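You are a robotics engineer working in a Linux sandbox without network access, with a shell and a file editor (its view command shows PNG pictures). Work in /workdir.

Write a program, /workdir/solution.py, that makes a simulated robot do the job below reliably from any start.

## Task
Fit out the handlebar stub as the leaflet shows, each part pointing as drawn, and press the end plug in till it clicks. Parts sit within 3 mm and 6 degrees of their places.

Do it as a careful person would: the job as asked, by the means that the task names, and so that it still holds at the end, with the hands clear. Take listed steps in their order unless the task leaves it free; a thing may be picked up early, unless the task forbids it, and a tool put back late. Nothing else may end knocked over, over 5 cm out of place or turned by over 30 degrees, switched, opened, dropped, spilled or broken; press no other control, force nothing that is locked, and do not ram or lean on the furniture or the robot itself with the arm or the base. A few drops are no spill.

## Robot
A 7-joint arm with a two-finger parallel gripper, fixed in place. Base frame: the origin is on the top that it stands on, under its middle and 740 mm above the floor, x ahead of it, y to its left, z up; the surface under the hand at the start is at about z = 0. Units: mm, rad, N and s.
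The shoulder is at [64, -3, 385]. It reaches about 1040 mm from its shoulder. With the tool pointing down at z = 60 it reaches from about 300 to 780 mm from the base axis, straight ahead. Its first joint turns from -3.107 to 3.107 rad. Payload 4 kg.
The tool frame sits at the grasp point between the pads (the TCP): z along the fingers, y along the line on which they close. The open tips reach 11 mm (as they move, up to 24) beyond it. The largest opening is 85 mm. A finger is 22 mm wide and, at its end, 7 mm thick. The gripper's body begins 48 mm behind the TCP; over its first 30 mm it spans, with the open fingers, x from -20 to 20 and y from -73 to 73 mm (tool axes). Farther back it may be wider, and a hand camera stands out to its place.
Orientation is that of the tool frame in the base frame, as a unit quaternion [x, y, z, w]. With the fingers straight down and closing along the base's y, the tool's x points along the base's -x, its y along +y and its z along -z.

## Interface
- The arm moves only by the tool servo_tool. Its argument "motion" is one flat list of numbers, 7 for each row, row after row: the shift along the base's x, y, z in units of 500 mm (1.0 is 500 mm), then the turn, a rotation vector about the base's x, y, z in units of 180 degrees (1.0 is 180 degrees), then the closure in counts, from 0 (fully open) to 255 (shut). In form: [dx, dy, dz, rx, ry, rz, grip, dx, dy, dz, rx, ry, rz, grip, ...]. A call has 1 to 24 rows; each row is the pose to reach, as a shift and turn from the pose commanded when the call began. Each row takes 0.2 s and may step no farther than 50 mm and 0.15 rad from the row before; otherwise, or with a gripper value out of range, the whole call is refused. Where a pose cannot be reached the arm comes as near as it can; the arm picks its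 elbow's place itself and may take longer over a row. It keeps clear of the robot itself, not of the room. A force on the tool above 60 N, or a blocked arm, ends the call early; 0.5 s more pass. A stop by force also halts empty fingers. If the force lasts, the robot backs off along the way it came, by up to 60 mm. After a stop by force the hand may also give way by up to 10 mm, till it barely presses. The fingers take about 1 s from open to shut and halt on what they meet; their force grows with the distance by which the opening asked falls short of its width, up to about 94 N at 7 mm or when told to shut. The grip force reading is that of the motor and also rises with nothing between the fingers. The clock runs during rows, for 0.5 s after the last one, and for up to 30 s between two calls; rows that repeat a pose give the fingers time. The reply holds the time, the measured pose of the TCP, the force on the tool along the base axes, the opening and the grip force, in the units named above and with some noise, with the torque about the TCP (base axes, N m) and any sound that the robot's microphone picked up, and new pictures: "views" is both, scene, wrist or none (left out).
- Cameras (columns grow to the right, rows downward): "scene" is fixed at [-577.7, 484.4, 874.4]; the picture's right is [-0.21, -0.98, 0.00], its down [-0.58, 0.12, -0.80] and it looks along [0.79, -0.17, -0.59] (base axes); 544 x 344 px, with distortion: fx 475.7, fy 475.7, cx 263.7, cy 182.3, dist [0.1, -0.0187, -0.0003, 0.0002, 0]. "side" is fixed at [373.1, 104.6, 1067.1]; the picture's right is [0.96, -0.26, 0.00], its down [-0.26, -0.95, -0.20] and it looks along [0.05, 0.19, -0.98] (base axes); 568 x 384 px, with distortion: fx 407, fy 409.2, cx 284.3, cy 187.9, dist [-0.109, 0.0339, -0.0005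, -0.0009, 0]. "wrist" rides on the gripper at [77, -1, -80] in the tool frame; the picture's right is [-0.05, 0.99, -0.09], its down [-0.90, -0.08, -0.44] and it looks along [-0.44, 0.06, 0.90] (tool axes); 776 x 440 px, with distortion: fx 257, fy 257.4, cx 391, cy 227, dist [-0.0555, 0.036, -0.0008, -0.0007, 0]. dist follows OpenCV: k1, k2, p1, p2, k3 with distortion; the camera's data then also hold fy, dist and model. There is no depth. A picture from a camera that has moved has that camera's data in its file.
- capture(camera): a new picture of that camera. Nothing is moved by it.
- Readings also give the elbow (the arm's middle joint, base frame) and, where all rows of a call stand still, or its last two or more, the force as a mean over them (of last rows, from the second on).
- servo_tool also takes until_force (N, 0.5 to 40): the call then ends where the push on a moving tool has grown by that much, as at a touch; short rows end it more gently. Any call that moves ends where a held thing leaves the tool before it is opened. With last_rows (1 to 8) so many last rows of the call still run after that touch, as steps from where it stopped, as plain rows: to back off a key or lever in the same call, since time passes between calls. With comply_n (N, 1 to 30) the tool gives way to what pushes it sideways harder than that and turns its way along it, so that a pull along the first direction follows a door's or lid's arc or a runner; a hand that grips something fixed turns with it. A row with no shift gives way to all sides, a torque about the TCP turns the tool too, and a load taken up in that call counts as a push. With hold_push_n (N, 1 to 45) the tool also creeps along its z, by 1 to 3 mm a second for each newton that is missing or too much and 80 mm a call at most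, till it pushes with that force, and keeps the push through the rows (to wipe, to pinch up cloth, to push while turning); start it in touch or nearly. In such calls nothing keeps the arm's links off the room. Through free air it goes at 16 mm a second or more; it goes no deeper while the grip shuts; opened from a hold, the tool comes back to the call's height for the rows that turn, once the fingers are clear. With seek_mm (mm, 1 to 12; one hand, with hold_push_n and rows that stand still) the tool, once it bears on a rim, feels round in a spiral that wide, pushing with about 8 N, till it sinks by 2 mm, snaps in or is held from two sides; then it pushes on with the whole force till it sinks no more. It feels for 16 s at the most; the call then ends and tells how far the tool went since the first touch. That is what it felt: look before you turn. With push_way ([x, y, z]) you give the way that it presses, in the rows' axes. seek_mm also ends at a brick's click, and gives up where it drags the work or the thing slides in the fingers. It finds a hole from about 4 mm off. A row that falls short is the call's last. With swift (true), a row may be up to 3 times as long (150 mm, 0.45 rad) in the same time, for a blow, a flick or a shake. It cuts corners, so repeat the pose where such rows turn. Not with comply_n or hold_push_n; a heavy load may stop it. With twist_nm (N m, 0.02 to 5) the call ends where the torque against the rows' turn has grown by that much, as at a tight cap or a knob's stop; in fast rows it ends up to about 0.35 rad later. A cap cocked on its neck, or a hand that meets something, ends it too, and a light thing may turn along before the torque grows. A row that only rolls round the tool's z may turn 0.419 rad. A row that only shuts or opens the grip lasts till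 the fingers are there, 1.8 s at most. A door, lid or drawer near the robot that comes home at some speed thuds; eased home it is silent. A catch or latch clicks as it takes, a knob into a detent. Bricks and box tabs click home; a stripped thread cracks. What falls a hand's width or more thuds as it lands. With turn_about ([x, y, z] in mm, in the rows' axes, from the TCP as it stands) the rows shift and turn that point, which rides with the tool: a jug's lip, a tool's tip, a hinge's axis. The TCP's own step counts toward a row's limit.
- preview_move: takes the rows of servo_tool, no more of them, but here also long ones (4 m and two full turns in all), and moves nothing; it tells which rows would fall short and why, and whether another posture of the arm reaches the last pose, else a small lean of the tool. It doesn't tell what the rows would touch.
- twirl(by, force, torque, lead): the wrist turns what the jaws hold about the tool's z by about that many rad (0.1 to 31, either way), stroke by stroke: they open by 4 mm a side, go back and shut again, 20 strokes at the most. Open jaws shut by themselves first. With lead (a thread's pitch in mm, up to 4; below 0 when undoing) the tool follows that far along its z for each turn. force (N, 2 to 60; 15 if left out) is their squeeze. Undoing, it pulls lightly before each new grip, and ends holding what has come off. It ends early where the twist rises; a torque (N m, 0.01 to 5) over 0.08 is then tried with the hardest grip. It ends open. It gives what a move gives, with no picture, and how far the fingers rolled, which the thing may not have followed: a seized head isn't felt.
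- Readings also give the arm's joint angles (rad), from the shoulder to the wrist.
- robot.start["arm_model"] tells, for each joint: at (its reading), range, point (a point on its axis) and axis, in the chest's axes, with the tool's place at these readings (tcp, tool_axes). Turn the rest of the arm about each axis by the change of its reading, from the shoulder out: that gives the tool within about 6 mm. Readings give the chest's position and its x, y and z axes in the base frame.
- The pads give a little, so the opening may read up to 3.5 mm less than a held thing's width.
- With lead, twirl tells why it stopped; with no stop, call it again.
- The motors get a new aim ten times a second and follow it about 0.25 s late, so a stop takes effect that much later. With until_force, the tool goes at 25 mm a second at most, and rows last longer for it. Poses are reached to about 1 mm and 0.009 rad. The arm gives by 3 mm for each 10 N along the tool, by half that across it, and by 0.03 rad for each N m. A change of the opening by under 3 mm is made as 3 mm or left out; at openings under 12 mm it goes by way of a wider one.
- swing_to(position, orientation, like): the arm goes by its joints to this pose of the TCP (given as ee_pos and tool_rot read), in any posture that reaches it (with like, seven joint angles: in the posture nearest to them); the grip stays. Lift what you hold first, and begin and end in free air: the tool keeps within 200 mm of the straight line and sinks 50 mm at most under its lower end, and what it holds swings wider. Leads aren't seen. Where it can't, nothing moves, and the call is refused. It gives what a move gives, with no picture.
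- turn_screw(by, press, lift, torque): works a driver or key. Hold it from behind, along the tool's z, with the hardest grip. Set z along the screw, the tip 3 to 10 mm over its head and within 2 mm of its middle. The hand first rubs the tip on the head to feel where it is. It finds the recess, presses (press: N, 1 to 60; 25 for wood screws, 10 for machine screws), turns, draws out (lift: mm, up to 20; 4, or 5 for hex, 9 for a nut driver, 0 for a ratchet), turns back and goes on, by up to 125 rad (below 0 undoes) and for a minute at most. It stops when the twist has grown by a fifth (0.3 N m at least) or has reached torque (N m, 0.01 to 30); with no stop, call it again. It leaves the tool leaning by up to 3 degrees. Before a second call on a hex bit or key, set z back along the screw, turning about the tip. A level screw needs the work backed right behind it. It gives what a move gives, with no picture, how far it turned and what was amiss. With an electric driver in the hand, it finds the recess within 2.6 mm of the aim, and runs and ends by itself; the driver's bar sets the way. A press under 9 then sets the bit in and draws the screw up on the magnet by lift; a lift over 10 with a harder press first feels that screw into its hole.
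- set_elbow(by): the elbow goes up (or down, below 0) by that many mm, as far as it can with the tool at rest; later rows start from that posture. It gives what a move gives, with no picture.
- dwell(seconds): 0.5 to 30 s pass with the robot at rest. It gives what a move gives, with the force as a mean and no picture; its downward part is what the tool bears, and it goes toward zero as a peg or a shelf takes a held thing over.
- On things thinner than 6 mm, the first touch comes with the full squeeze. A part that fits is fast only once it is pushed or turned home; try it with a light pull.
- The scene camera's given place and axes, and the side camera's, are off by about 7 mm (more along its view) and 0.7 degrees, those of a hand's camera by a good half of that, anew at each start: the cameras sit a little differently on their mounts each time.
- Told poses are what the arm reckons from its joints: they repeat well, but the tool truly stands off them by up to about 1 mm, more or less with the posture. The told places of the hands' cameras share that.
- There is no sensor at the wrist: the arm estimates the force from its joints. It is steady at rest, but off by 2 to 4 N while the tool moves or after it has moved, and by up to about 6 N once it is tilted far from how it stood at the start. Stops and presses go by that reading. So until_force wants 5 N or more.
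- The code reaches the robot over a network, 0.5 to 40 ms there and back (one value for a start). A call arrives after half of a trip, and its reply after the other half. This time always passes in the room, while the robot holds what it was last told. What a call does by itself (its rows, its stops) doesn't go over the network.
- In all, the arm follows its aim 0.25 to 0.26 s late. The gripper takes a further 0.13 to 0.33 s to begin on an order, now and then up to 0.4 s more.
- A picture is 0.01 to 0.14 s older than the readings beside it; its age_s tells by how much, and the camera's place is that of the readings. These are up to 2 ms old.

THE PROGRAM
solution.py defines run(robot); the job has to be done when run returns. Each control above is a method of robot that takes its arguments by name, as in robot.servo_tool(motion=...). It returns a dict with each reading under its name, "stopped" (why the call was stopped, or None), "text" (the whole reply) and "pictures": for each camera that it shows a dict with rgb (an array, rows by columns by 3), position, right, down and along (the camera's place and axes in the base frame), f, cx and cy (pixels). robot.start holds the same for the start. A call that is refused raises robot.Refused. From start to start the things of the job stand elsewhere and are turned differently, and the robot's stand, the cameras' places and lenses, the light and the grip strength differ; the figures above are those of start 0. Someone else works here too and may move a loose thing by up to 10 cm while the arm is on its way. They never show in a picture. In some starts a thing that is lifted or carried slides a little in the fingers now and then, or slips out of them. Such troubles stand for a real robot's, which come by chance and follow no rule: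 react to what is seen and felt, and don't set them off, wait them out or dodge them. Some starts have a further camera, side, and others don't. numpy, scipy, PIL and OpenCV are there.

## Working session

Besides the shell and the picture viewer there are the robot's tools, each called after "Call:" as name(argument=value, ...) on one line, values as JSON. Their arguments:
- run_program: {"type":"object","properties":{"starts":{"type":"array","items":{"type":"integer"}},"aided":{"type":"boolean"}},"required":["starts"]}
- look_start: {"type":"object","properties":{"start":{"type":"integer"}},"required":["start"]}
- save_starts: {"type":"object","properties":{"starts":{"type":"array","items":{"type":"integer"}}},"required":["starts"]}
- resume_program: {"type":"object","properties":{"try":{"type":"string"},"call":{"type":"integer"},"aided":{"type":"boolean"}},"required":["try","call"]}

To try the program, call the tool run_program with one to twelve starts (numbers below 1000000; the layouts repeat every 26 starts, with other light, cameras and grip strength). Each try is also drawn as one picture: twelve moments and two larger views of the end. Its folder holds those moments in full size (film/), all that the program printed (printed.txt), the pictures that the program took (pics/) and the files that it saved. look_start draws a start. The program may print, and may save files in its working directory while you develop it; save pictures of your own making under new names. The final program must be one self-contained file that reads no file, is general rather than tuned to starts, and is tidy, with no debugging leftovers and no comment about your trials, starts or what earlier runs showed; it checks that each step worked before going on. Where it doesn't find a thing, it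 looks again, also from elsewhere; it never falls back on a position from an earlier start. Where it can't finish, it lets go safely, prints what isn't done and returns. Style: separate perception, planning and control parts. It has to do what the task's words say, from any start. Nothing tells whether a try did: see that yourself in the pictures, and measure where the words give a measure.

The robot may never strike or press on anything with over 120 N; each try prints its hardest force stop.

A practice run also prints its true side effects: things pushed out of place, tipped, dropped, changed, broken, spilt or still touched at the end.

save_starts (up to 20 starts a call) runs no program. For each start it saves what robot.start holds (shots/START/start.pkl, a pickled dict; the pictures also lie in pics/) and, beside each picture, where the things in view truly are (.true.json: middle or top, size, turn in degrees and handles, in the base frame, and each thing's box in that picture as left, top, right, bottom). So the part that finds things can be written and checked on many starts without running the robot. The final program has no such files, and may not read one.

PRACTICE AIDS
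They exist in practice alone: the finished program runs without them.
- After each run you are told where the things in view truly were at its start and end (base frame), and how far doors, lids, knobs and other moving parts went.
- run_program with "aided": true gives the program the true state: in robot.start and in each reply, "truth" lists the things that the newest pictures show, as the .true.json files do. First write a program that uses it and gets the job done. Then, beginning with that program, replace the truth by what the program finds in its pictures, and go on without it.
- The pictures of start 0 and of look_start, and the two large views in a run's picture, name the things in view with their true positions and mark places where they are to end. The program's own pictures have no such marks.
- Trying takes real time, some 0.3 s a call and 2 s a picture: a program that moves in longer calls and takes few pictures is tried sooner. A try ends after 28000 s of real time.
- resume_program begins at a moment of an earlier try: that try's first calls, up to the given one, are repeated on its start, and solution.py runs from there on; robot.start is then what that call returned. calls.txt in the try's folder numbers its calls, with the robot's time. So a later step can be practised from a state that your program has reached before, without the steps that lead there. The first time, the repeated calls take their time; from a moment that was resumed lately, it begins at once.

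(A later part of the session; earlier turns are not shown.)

```bash
cd /workdir; mkdir -p v; cat > /tmp/a.py <<'E'
import pickle, json, numpy as np, cv2
def mont(ims,n):
    while len(ims)%n: ims.append(np.zeros_like(ims[0]))
    return np.vstack([np.hstack(ims[i:i+n]) for i in range(0,len(ims),n)])
for c in ['scene','side','wrist']:
    ims=[]
    for i in range(26):
        s=pickle.load(open(f'shots/{i}/start.pkl','rb'))
        if c in s['pictures']:
            im=s['pictures'][c]['rgb'][:,:,::-1].copy()
            cv2.putText(im,str(i),(5,25),0,0.8,(0,255,255),2)
            ims.append(im)
    for k in range(0,26,9):
        cv2.imwrite(f'v/{c}{k//9}.jpg',mont(ims[k:k+9],3))
for i in range(40):
    s=pickle.load(open(f'shots/{i}/start.pkl','rb'))
    w=s['pictures']['wrist']
    print(i,list(s['pictures']),s['ee_pos'],w['f'],w['position']-s['ee_pos'],w['along'],w['dist'],w['model'],s['joint angles'])
E
python3 /tmp/a.py
```

```text
0 ['scene', 'wrist', 'side'] [282.0, 363.4, 404.1] 257.0 [-77.7  -1.7  79.8] [ 0.4399  0.062  -0.8959] [-0.0555  0.036  -0.0008 -0.0007  0.    ] radial [0.969, 0.291, -0.07, 1.518, 0.021, 1.33, 2.101]
1 ['scene', 'wrist', 'side'] [383.5, 182.7, 380.3] 256.5 [-78.   -6.   80.5] [ 0.4564 -0.0646 -0.8874] [-0.0076 -0.0064  0.0002  0.0011  0.    ] radial [-0.082, 0.257, -0.744, 1.723, 0.183, 1.234, 2.435]
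2 ['scene', 'wrist', 'side'] [450.8, 207.5, 422.2] 187.3 [-84.3   4.6  81.8] [ 0.4143  0.0599 -0.9082] [-0.0184  0.0093 -0.0004 -0.0013  0.    ] radial [0.105, 0.375, -0.565, 1.403, 0.199, 1.421, 2.473]
3 ['scene', 'wrist', 'side'] [536.5, -81.9, 385.5] 255.2 [-74.5  -1.   80.1] [ 0.3593  0.0374 -0.9325] [ 0.0066 -0.0084  0.0001  0.0002  0.    ] radial [0.271, 0.49, 0.724, 1.384, -0.321, 1.388, -2.691]
4 ['scene', 'wrist', 'side'] [447.4, -105.6, 441.3] 236.9 [-84.4  -0.3  80.9] [ 0.3821 -0.0621 -0.922 ] [-0.0399  0.0004  0.0001  0.0013  0.    ] radial [-0.019, 0.215, 0.318, 1.506, -0.065, 1.429, -2.803]
5 ['scene', 'wrist', 'side'] [249.5, 386.5, 445.1] 193.2 [-75.5  -1.4  79.2] [ 0.4852  0.0482 -0.8731] [-0.0021  0.0089 -0.0002 -0.0009  0.    ] radial [1.25, 0.283, 0.192, 1.401, -0.054, 1.464, 2.082]
6 ['scene', 'wrist', 'side'] [457.4, -105.0, 399.7] 200.6 [-77.2  -7.1  80.4] [ 0.4378 -0.0444 -0.898 ] [ 0.004   0.003   0.0008 -0.0016  0.    ] radial [0.412, 0.332, 0.927, 1.6, -0.271, 1.346, -2.592]
7 ['scene', 'wrist', 'side'] [25.1, -458.5, 414.1] 211.8 [-85.6  -0.7  83.7] [ 0.3868 -0.0231 -0.9219] [-0.0665  0.0123  0.001   0.0003  0.    ] radial [-1.367, 0.375, 0.422, 1.389, -0.15, 1.408, -1.353]
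8 ['scene', 'wrist', 'side'] [485.2, 244.6, 351.0] 283.4 [-77.4   4.9  82.4] [ 0.454   0.0349 -0.8903] [-0.0348 -0.0042  0.0006 -0.0012  0.    ] radial [0.216, 0.525, -0.496, 1.403, 0.251, 1.276, 2.412]
9 ['scene', 'wrist', 'side'] [458.1, -41.1, 413.5] 169.7 [-80.4  -5.8  73.8] [ 0.3554  0.0605 -0.9327] [-0.001   0.0048  0.0013  0.0005  0.    ] radial [2.117, -0.789, 1.389, 1.604, 0.778, 1.674, 2.442]
10 ['scene', 'wrist', 'side'] [500.1, 212.3, 435.3] 221.1 [-77.4   4.4  83. ] [ 0.4119 -0.0445 -0.9101] [-0.0394  0.0018  0.0008 -0.0001  0.    ] radial [0.129, 0.485, -0.553, 1.199, 0.248, 1.522, 2.499]
11 ['scene', 'wrist', 'side'] [441.3, -163.5, 375.0] 282.1 [-77.9  -3.6  84.1] [ 0.4776 -0.0281 -0.8782] [-0.0287 -0.0041 -0.0006 -0.0018  0.    ] radial [0.113, 0.321, 0.707, 1.642, -0.218, 1.257, -2.506]
12 ['scene', 'wrist', 'side'] [-21.8, 375.7, 439.8] 204.3 [-77.    1.9  82.9] [ 0.3521 -0.0201 -0.9358] [ 0.0045  0.005  -0.0007 -0.0007  0.    ] radial [1.749, 0.178, -0.04, 1.553, 0.007, 1.41, 1.351]
13 ['scene', 'wrist', 'side'] [162.8, 386.1, 420.8] 184.5 [-83.3  -7.   82.9] [ 0.3591 -0.0432 -0.9323] [-0.0041  0.0037 -0.002  -0.0011  0.    ] radial [1.304, 0.22, -0.005, 1.559, 0.0, 1.363, 1.833]
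14 ['scene', 'wrist', 'side'] [399.2, 259.0, 420.8] 208.7 [-76.5  -2.7  80.3] [ 0.5008  0.0072 -0.8655] [-0.0328  0.0132 -0.0004 -0.0008  0.    ] radial [0.391, 0.307, -0.36, 1.464, 0.108, 1.389, 2.388]
15 ['scene', 'wrist', 'side'] [374.9, -266.0, 463.7] 192.7 [-81.3   0.9  83.7] [ 0.3548  0.041  -0.934 ] [-0.0638  0.0129 -0.0005 -0.001   0.    ] radial [-0.539, 0.234, 0.218, 1.407, -0.051, 1.506, -2.386]
16 ['scene', 'wrist', 'side'] [370.2, 323.4, 383.6] 206.9 [-76.2  -0.4  81.3] [ 0.3961 -0.0674 -0.9158] [ 0.0045 -0.0038  0.0008 -0.0005  0.    ] radial [0.719, 0.36, -0.122, 1.492, 0.044, 1.293, 2.295]
17 ['scene', 'wrist', 'side'] [334.4, 325.8, 375.4] 169.8 [-79.9   0.9  80.8] [ 0.4445 -0.0454 -0.8946] [ 0.0086 -0.0012 -0.     -0.0002  0.    ] radial [0.841, 0.311, -0.038, 1.587, 0.012, 1.244, 2.26]
18 ['scene', 'wrist', 'side'] [400.8, 226.2, 461.0] 233.9 [-83.   -7.4  79.8] [ 0.4136  0.0403 -0.9096] [-0.0086 -0.0039 -0.0002  0.      0.    ] radial [0.511, 0.23, -0.093, 1.417, 0.021, 1.492, 2.539]
19 ['scene', 'wrist', 'side'] [454.0, 298.5, 363.3] 175.1 [-81.2   4.6  78.6] [ 0.3509 -0.0107 -0.9363] [-0.0353  0.0067 -0.001  -0.      0.    ] radial [0.536, 0.483, -0.178, 1.37, 0.086, 1.295, 2.426]
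20 ['scene', 'wrist', 'side'] [244.4, -410.5, 436.3] 235.8 [-79.2  -0.8  78.4] [ 0.4569 -0.0492 -0.8882] [-0.0706  0.0277  0.0007 -0.001   0.    ] radial [-0.869, 0.34, 0.417, 1.367, -0.138, 1.461, -1.857]
21 ['scene', 'wrist', 'side'] [101.7, 362.0, 474.8] 261.4 [-77.4   2.9  84.7] [ 0.3782  0.0316 -0.9252] [-0.0537  0.0354  0.001  -0.0006  0.    ] radial [1.445, 0.12, -0.007, 1.508, 0.0, 1.513, 1.689]
22 ['scene', 'wrist', 'side'] [320.5, 332.9, 428.4] 253.1 [-79.   -1.5  82.8] [ 0.4983  0.0169 -0.8669] [-0.028   0.027  -0.0006 -0.0011  0.    ] radial [0.878, 0.271, -0.035, 1.468, 0.01, 1.401, 2.227]
23 ['scene', 'wrist', 'side'] [234.7, 365.1, 461.0] 245.3 [-84.7   2.7  83.6] [ 0.492   0.06   -0.8686] [-0.0711  0.0315 -0.0005  0.      0.    ] radial [1.086, 0.222, -0.047, 1.429, 0.01, 1.492, 2.012]
24 ['scene', 'wrist', 'side'] [457.6, 47.6, 415.5] 200.9 [-82.6  -0.1  80.7] [ 0.3536 -0.0326 -0.9349] [-0.0399  0.0128 -0.0007  0.0003  0.    ] radial [-0.641, 0.414, -1.107, 1.548, 0.374, 1.41, 2.651]
25 ['scene', 'wrist', 'side'] [472.2, 37.7, 425.0] 168.8 [-80.7  -2.1  80.9] [ 0.4419 -0.0486 -0.8958] [-0.0057  0.0038 -0.0013 -0.0011  0.    ] radial [-0.583, 0.407, -0.998, 1.48, 0.34, 1.44, 2.719]
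26 ['scene', 'wrist', 'side'] [427.9, 168.8, 378.1] 189.7 [-85.4  -4.9  82. ] [ 0.3662  0.048  -0.9293] [-0.027   0.008  -0.0005 -0.0004  0.    ] radial [-0.072, 0.332, -0.675, 1.63, 0.216, 1.255, 2.498]
27 ['scene', 'wrist', 'side'] [242.1, 391.2, 438.6] 225.7 [-76.2  -4.2  81.5] [ 0.3744  0.059  -0.9254] [-0.0003 -0.0047 -0.0013  0.0003  0.    ] radial [1.072, 0.291, -0.084, 1.408, 0.024, 1.442, 1.988]
28 ['scene', 'wrist', 'side'] [462.8, 284.6, 333.0] 307.8 [-80.3   2.7  81.6] [ 0.4678  0.0634 -0.8816] [-0.0089 -0.0144 -0.0006  0.0012  0.    ] radial [0.398, 0.524, -0.346, 1.433, 0.182, 1.216, 2.377]
29 ['scene', 'wrist', 'side'] [417.2, 192.4, 391.6] 215.3 [-78.7  -2.6  82.2] [ 0.453   0.0018 -0.8915] [-0.0531  0.0186  0.0005 -0.0007  0.    ] radial [0.002, 0.321, -0.663, 1.595, 0.202, 1.297, 2.445]
30 ['scene', 'wrist', 'side'] [427.0, -5.9, 436.4] 197.1 [-82.5  -1.3  77.6] [ 0.4563 -0.0693 -0.8871] [-0.0144  0.0097  0.0019  0.0004  0.    ] radial [2.082, -0.66, 1.37, 1.641, 0.646, 1.635, 2.426]
31 ['scene', 'wrist', 'side'] [237.9, 393.7, 417.1] 176.8 [-76.7  -1.5  84.3] [ 0.3513  0.04   -0.9355] [ 0.0058 -0.0017 -0.0013 -0.0001  0.    ] radial [1.091, 0.3, -0.072, 1.464, 0.021, 1.377, 1.977]
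32 ['scene', 'wrist', 'side'] [442.4, 315.2, 407.5] 184.9 [-78.8   1.2  84.8] [ 0.445   0.0021 -0.8955] [-0.0586  0.0112 -0.0006 -0.0001  0.    ] radial [0.611, 0.459, -0.126, 1.262, 0.056, 1.424, 2.41]
33 ['scene', 'wrist', 'side'] [440.8, -132.2, 398.1] 222.4 [-76.8  -2.6  81.7] [ 0.4479  0.0409 -0.8931] [-0.0243  0.0175 -0.0005  0.0003  0.    ] radial [0.147, 0.262, 0.632, 1.625, -0.161, 1.307, -2.628]
34 ['scene', 'wrist', 'side'] [380.8, 303.7, 444.2] 213.3 [-84.4   2.5  80.6] [ 0.3792 -0.0067 -0.9253] [-0.0682  0.0193  0.001   0.0019  0.    ] radial [0.798, 0.309, 0.059, 1.363, -0.017, 1.468, 2.403]
35 ['scene', 'wrist', 'side'] [458.1, 292.8, 350.4] 251.6 [-83.1   4.3  81.2] [ 0.4289  0.0471 -0.9021] [-0.0399 -0.0006  0.0007 -0.0022  0.    ] radial [0.461, 0.501, -0.274, 1.398, 0.136, 1.26, 2.395]
36 ['scene', 'wrist', 'side'] [472.9, 124.8, 371.8] 225.0 [-83.1  -6.1  79.1] [ 0.4675 -0.0434 -0.8829] [ 0.0033  0.0156 -0.0003 -0.0021  0.    ] radial [-0.309, 0.466, -0.906, 1.559, 0.377, 1.299, 2.494]
37 ['scene', 'wrist', 'side'] [223.7, -402.0, 396.5] 187.0 [-77.9  -4.7  84.6] [ 0.4749 -0.0501 -0.8786] [0.0014 0.0029 0.0022 0.0003 0.    ] radial [-1.136, 0.312, 0.072, 1.513, -0.023, 1.316, -1.932]
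38 ['scene', 'wrist', 'side'] [429.2, 277.7, 403.8] 187.4 [-78.3  -0.3  82.7] [ 0.4324  0.0371 -0.9009] [-0.0485  0.007   0.0011  0.0004  0.    ] radial [0.483, 0.387, -0.239, 1.393, 0.091, 1.37, 2.419]
39 ['scene', 'wrist', 'side'] [-28.8, 459.0, 376.3] 227.9 [-77.   -1.8  82. ] [ 0.453   0.0426 -0.8905] [-0.0348  0.0199 -0.0002 -0.0003  0.    ] radial [1.709, 0.407, -0.077, 1.443, 0.031, 1.292, 1.354]
```

View /workdir/v/scene0.jpg

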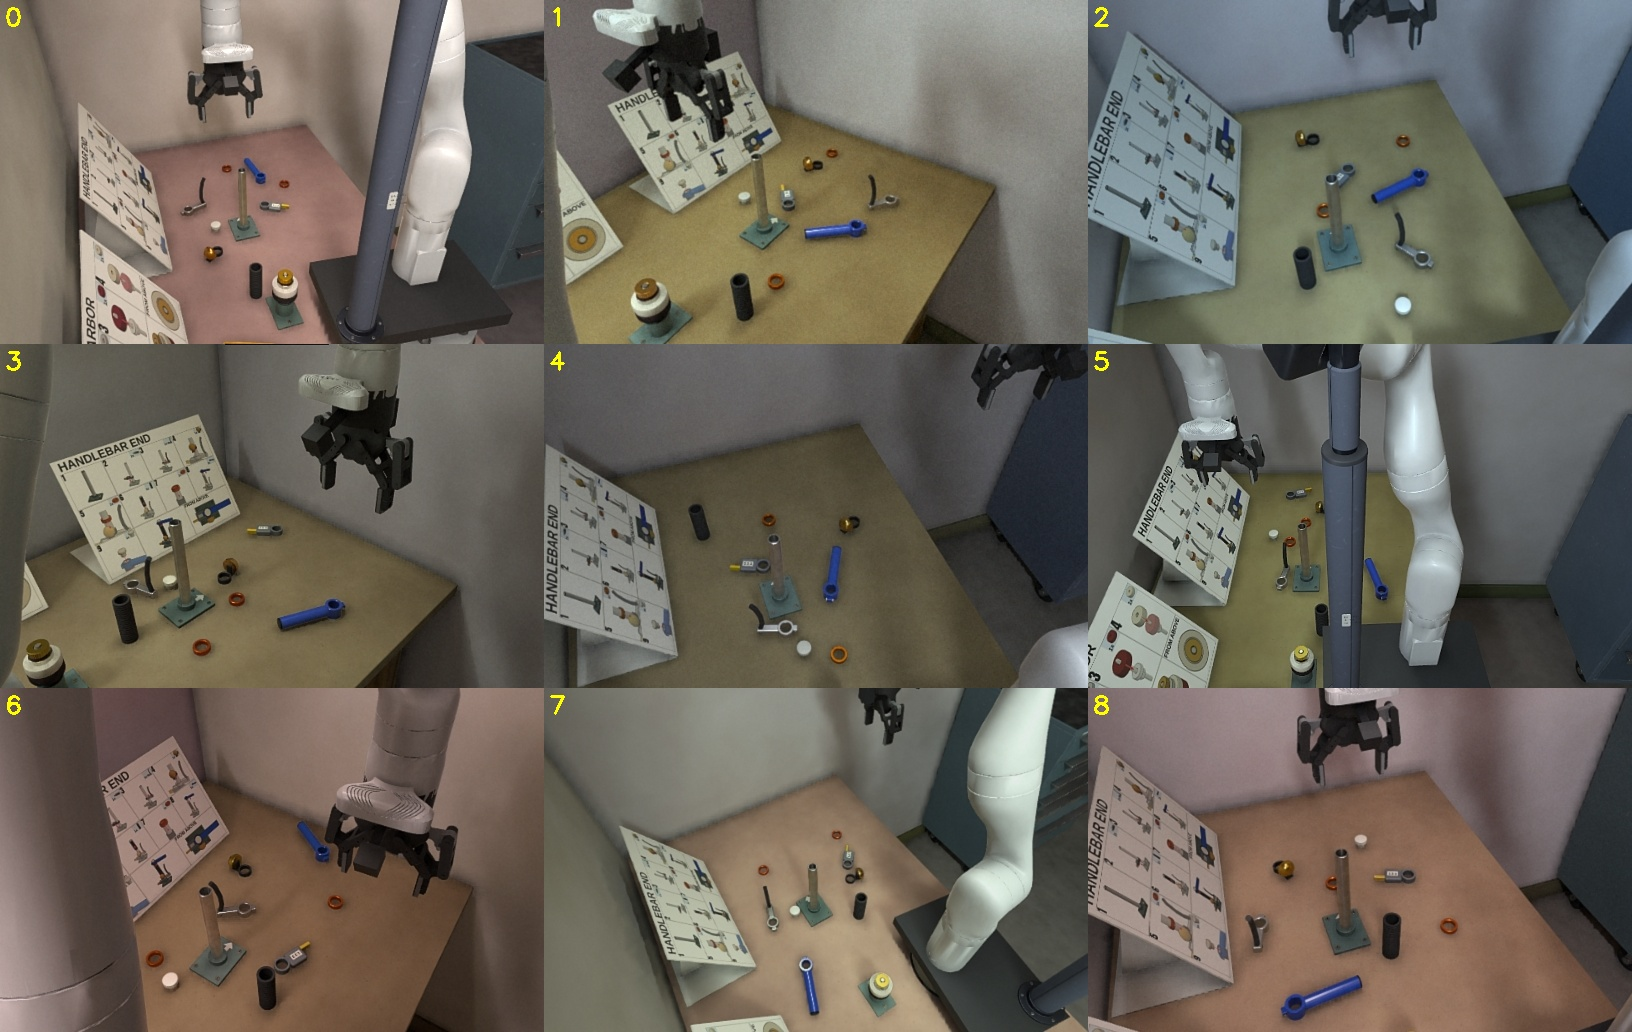

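View /workdir/v/side1.jpg

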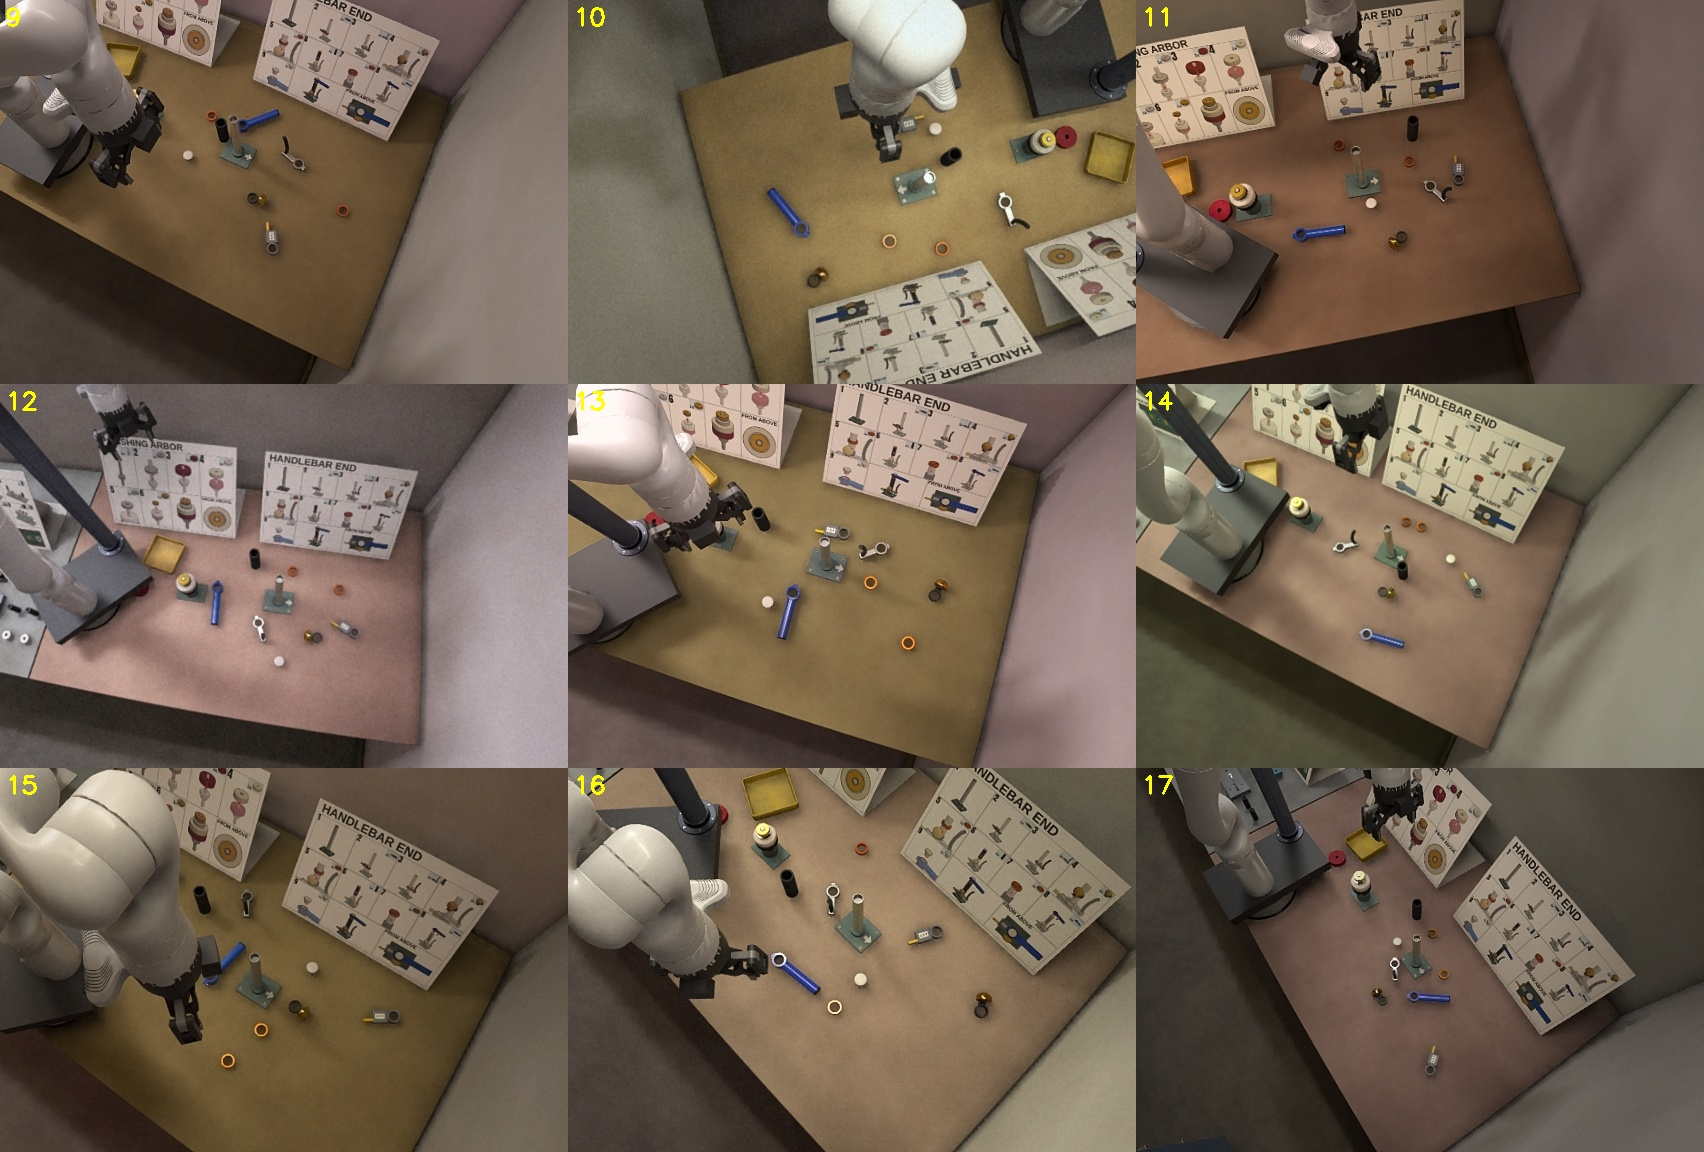

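View /workdir/v/wrist0.jpg

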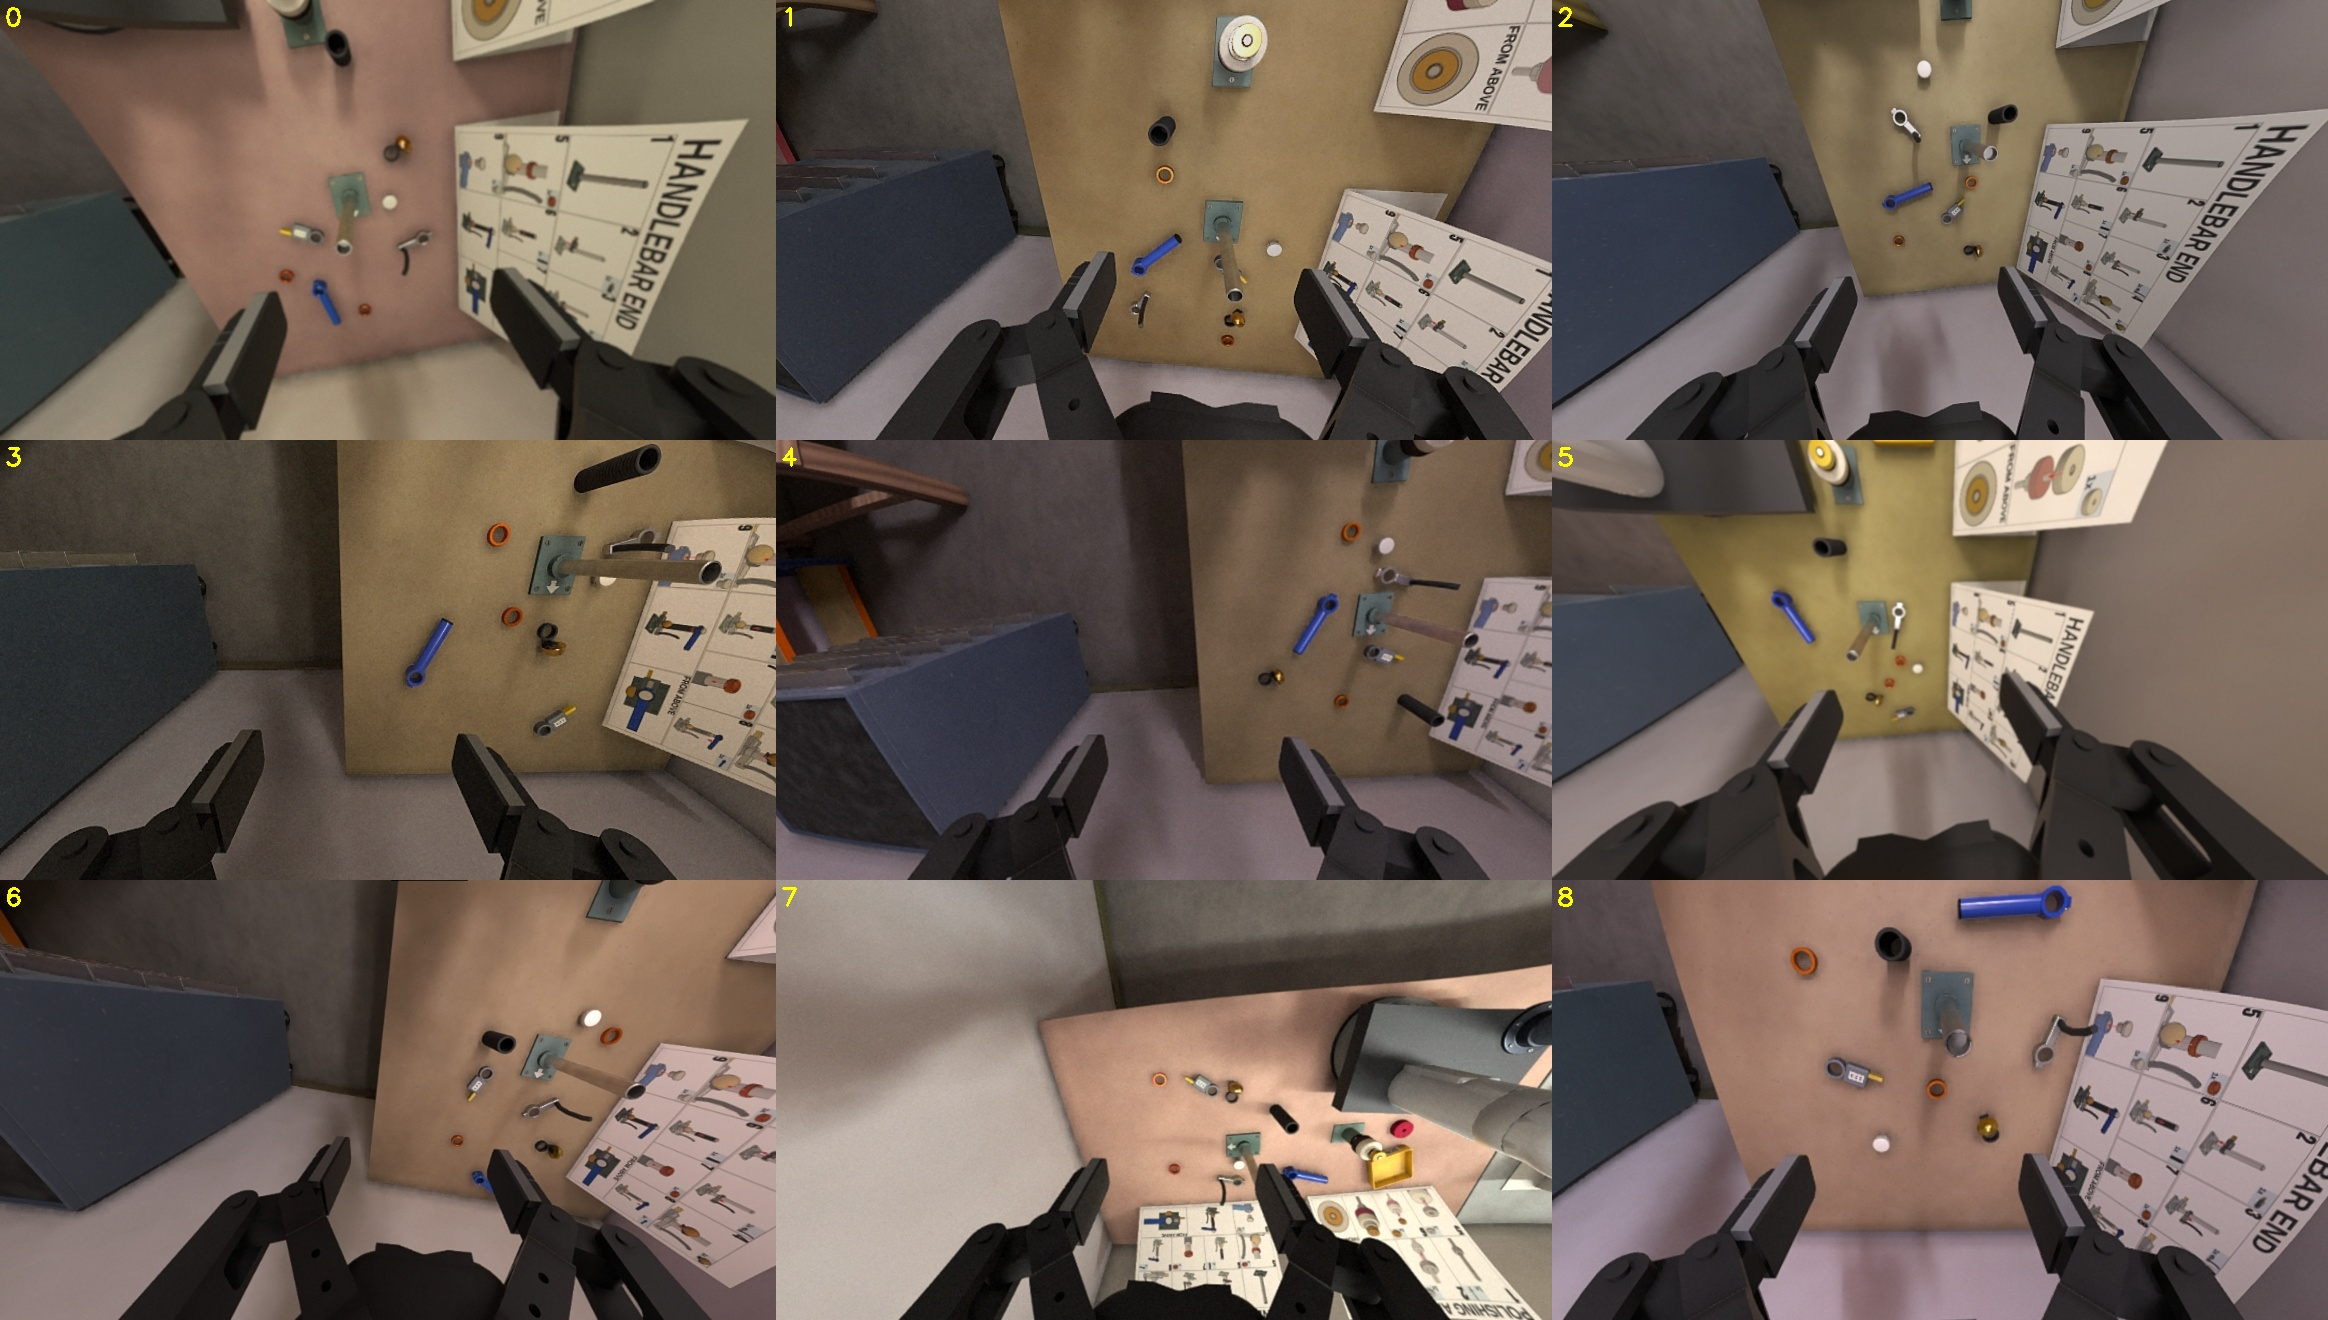

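```bash
cd /workdir; mkdir -p dev; cat > dev/lib0.py <<'E'
import numpy as np, pickle, cv2
from scipy.spatial.transform import Rotation as Rot
DOWN=Rot.from_quat([0,1,0,0])
def rz(a): return Rot.from_rotvec([0,0,a])
class Arm:
    def __init__(s,robot):
        s.r=robot; s.last=robot.start
        s.p=np.array(s.last['ee_pos'],float); s.R=Rot.from_quat(s.last['tool_rot']); s.g=0
    def move(s,p=None,R=None,g=None,step=45,hold=0,**kw):
        p=s.p if p is None else np.array(p,float); R=s.R if R is None else R
        if g is not None: s.g=g
        while True:
            d=p-s.p; rv=(R*s.R.inv()).as_rotvec()
            n=max(1,int(np.ceil(max(np.linalg.norm(d)/step,np.linalg.norm(rv)/0.14))))
            m=min(n,24-hold); rows=[]
            for i in list(range(1,m+1))+[m]*hold:
                rows+=list(d*i/n/500)+list(rv*i/n/np.pi)+[s.g]
            k=dict(kw)
            if m<n: k.pop('views',None)
            s.last=s.r.servo_tool(motion=[float(x) for x in rows],**k)
            s.p=s.p+d*m/n; s.R=Rot.from_rotvec(rv*m/n)*s.R
            if s.last['stopped']:
                print('STOP',s.last['text'])
                s.p=np.array(s.last['ee_pos'],float)
                return s.last
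            if m==n: return s.last
E
cat dev/lib0.py > solution.py; cat >> solution.py <<'E'
def run(robot):
    a=Arm(robot)
    R0=rz(np.pi/2)*DOWN
    R=Rot.from_rotvec([np.radians(35),0,0])*R0
    r=a.move([560,330,380],R0,views='both'); print(r['text'])
    r=a.move([640,390,290],R,views='both'); print(r['text'])
    for z,y in ((260,500),(190,470),(130,440)):
      for x in (500,600,700,790):
        r=a.move([x,y-(x-640)*0.05,z],R,views='wrist',hold=1); print(a.p,r['ee_pos'],r['joint angles'],r['time_s'])
    r=robot.capture(camera='wrist'); print(r['text'],r.keys())
    print(robot.preview_move(motion=[0.6,0,0,0,0,0,0]))
    print(robot.preview_move(motion=[-0.1,0,0.2,0,0,0,0]))
E
```

```text
(no output)
```

Call:
run_program(starts=[8])

```text
start 8: the program ran to its end; ended at 24 s after 17 calls; force stops 0; side effects: none; picture: runs/003_start8/film.png
truly, at the start (base frame, mm): gear shifter middle [571.0, 126.0, 6.0], turned -112.0 degrees; brake lever middle [515.0, 429.0, 53.0], turned 165.0 degrees; brass bell middle [673.0, 349.0, 19.0], turned -68.0 degrees; lock ring middle [409.0, 79.0, 4.0], turned 85.0 degrees; rubber grip middle [394.0, 207.0, 48.0], turned -64.0 degrees; lock ring middle [598.0, 257.0, 4.0], turned 67.0 degrees; blue bar end middle [344.0, 353.0, 11.0], turned -85.0 degrees; end plug middle [697.0, 160.0, 11.0], turned 95.0 degrees; brass thumb nut middle [178.0, 266.0, 102.0], turned -1.0 degrees; clamping flange middle [178.0, 266.0, 90.0], turned -1.0 degrees; felt wheel middle [178.0, 266.0, 78.0], turned -1.0 degrees; worn wheel middle [178.0, 266.0, 61.0], turned -1.0 degrees; handlebar leaflet middle [641.0, 576.0, 132.0], turned -3.0 degrees
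truly, at the end (base frame, mm): gear shifter middle [571.0, 126.0, 6.0], turned -112.0 degrees; brake lever middle [515.0, 429.0, 53.0], turned 165.0 degrees; brass bell middle [673.0, 349.0, 19.0], turned -68.0 degrees; lock ring middle [409.0, 79.0, 4.0], turned 85.0 degrees; rubber grip middle [394.0, 207.0, 48.0], turned -64.0 degrees; lock ring middle [598.0, 257.0, 4.0], turned 67.0 degrees; blue bar end middle [344.0, 353.0, 11.0], turned -85.0 degrees; end plug middle [697.0, 160.0, 11.0], turned 95.0 degrees; handlebar leaflet middle [641.0, 576.0, 132.0], turned -3.0 degrees; brass thumb nut middle [178.0, 266.0, 102.0], turned -1.0 degrees; clamping flange middle [178.0, 266.0, 90.0], turned -1.0 degrees; felt wheel middle [178.0, 266.0, 78.0], turned -1.0 degrees; worn wheel middle [178.0, 266.0, 61.0], turned -1.0 degrees
ch, approached as far as the arm can: row 10 (row 10: joint 6, 7 at its end (1 is at the shoulder); short by 12.0 mm and 0.14 rad)
joints allow a turn about the tool's z of: [6.283, 0.0]
chest position: [0.1, -0.1, 384.8]
chest axes: [[1.0, 0.0, 0.0], [0.0, 1.0, 0.0], [0.0, 0.0, 1.0]]
time_s: 4.3
ee_pos: [570.1, 331.6, 335.7]
tool_rot: [-0.545, 0.829, 0.102, 0.066]
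wrist_force: [0.9, -1.9, -0.5]
wrist_torque: [0.41, 0.15, 0.04]
grip_width: 85.3
grip_force: 0.0
joint angles: [0.072, 1.405, -2.135, 1.105, 1.581, 1.918, 3.067]
elbow: [474.1, 14.9, 459.9]
out of reach, approached as far as the arm can: row 3 (row 3: joint 7 at its end (1 is at the shoulder); short by 28.0 mm and 0.122 rad)
joints allow a turn about the tool's z of: [6.109, 0.0]
chest position: [0.1, -0.1, 384.8]
chest axes: [[1.0, 0.0, 0.0], [0.0, 1.0, 0.0], [0.0, 0.0, 1.0]]
[500. 507. 260.] [429.6, 448.7, 305.9] [0.236, 1.335, -1.897, 1.367, 1.424, 1.682, 2.635] 6.2
[600. 502. 260.] [530.6, 443.3, 305.1] [0.243, 1.347, -1.878, 1.044, 1.47, 1.702, 2.96] 7.5
[700. 497. 260.] [563.6, 439.9, 304.2] [0.295, 1.417, -2.056, 0.913, 1.665, 1.812, 3.06] 8.8
[790.  492.5 260. ] [564.8, 439.6, 304.0] [0.293, 1.417, -2.054, 0.909, 1.665, 1.81, 3.063] 9.6
[500. 477. 190.] [274.5, 423.8, 233.8] [0.302, 1.431, -1.887, 1.883, 1.494, 1.628, 2.079] 11.7
[600. 472. 190.] [375.6, 419.0, 233.8] [0.183, 1.473, -1.897, 1.686, 1.515, 1.648, 2.4] 13.1
[700. 467. 190.] [475.3, 414.2, 235.3] [0.136, 1.487, -1.897, 1.422, 1.539, 1.656, 2.712] 15.2
[790.  462.5 190. ] [564.5, 410.0, 234.8] [0.157, 1.484, -1.894, 1.108, 1.566, 1.658, 3.007] 16.5
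[500. 447. 130.] [275.1, 394.2, 174.1] [0.236, 1.546, -1.82, 2.019, 1.602, 1.597, 2.037] 19.4
[600. 442. 130.] [375.4, 388.8, 173.8] [0.101, 1.58, -1.834, 1.819, 1.602, 1.595, 2.377] 20.9
[700. 437. 130.] [475.7, 384.2, 174.3] [0.049, 1.59, -1.845, 1.548, 1.606, 1.595, 2.7] 22.2
[790.  432.5 130. ] [565.0, 379.7, 174.5] [0.063, 1.581, -1.852, 1.244, 1.609, 1.593, 2.988] 23.6
taken dict_keys(['stopped', 'text', 'taken', 'pictures'])
{'stopped': None, 'text': 'would fall short: row 1 (row 1: joint 7 at its end (1 is at the shoulder); short by 277.0 mm and 0.0 rad; no clear posture reaches the last pose from here)', 'would fall short': 'row 1 (row 1: joint 7 at its end (1 is at the shoulder); short by 277.0 mm and 0.0 rad; no clear posture reaches the last pose from here)', 'pictures': {}}
{'stopped': None, 'text': 'every row is in reach', 'every row is in reach': '', 'pictures': {}}
```

```bash
cd /workdir; ls runs runs/003_start8 runs/003_start8/pics; cat runs/003_start8/calls.txt | cut -c1-200; head -30 runs/003_start8/printed.txt; python3 -c "
import cv2
im=cv2.imread('runs/003_start8/pics/010_wrist.png')
cv2.imwrite('v/a.png',cv2.resize(im[::-1,::-1],None,fx=2,fy=2,interpolation=cv2.INTER_CUBIC))"
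```

```text
runs:
003_start8

runs/003_start8:
calls.txt
film
film.png
pics
printed.txt
solution.py

runs/003_start8/pics:
000_scene.json
000_scene.png
000_side.json
000_side.png
000_wrist.json
000_wrist.png
001_scene.json
001_scene.png
001_wrist.json
001_wrist.png
002_scene.json
002_scene.png
002_wrist.json
002_wrist.png
003_wrist.json
003_wrist.png
004_wrist.json
004_wrist.png
005_wrist.json
005_wrist.png
006_wrist.json
006_wrist.png
008_wrist.json
008_wrist.png
009_wrist.json
009_wrist.png
010_wrist.json
010_wrist.png
012_wrist.json
012_wrist.png
013_wrist.json
013_wrist.png
014_wrist.json
014_wrist.png
016_wrist.json
016_wrist.png
017_wrist.json
017_wrist.png
018_wrist.json
018_wrist.png
1 3.1 s servo_tool
2 4.3 s servo_tool
3 6.2 s servo_tool
4 7.5 s servo_tool
5 8.8 s servo_tool
6 9.6 s servo_tool
7 11.7 s servo_tool
8 13.1 s servo_tool
9 15.2 s servo_tool
10 16.5 s servo_tool
11 19.4 s servo_tool
12 20.9 s servo_tool
13 22.2 s servo_tool
14 23.6 s servo_tool
15 23.6 s capture
16 23.6 s preview_move
17 23.7 s preview_move
time_s: 3.1
ee_pos: [539.9, 307.8, 371.7]
tool_rot: [-0.549, 0.836, 0.001, 0.002]
wrist_force: [-0.7, -2.3, 1.5]
wrist_torque: [0.4, -0.17, -0.05]
grip_width: 85.3
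grip_force: 0.0
joint angles: [0.148, 1.23, -1.934, 1.007, 1.456, 2.046, 3.056]
elbow: [452.1, 45.0, 531.2]
out of reach, approached as far as the arm can: row 10 (row 10: joint 6, 7 at its end (1 is at the shoulder); short by 12.0 mm and 0.14 rad)
joints allow a turn about the tool's z of: [6.283, 0.0]
chest position: [0.1, -0.1, 384.8]
chest axes: [[1.0, 0.0, 0.0], [0.0, 1.0, 0.0], [0.0, 0.0, 1.0]]
time_s: 4.3
ee_pos: [570.1, 331.6, 335.7]
tool_rot: [-0.545, 0.829, 0.102, 0.066]
wrist_force: [0.9, -1.9, -0.5]
wrist_torque: [0.41, 0.15, 0.04]
grip_width: 85.3
grip_force: 0.0
joint angles: [0.072, 1.405, -2.135, 1.105, 1.581, 1.918, 3.067]
elbow: [474.1, 14.9, 459.9]
out of reach, approached as far as the arm can: row 3 (row 3: joint 7 at its end (1 is at the shoulder); short by 28.0 mm and 0.122 rad)
joints allow a turn about the tool's z of: [6.109, 0.0]
chest position: [0.1, -0.1, 384.8]
chest axes: [[1.0, 0.0, 0.0], [0.0, 1.0, 0.0], [0.0, 0.0, 1.0]]
[500. 507. 260.] [429.6, 448.7, 305.9] [0.236, 1.335, -1.897, 1.367, 1.424, 1.682, 2.635] 6.2
[600. 502. 260.] [530.6, 443.3, 305.1] [0.243, 1.347, -1.878, 1.044, 1.47, 1.702, 2.96] 7.5
[700. 497. 260.] [563.6, 439.9, 304.2] [0.295, 1.417, -2.056, 0.913, 1.665, 1.812, 3.06] 8.8
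[790.  492.5 260. ] [564.8, 439.6, 304.0] [0.293, 1.417, -2.054, 0.909, 1.665, 1.81, 3.063] 9.6
```

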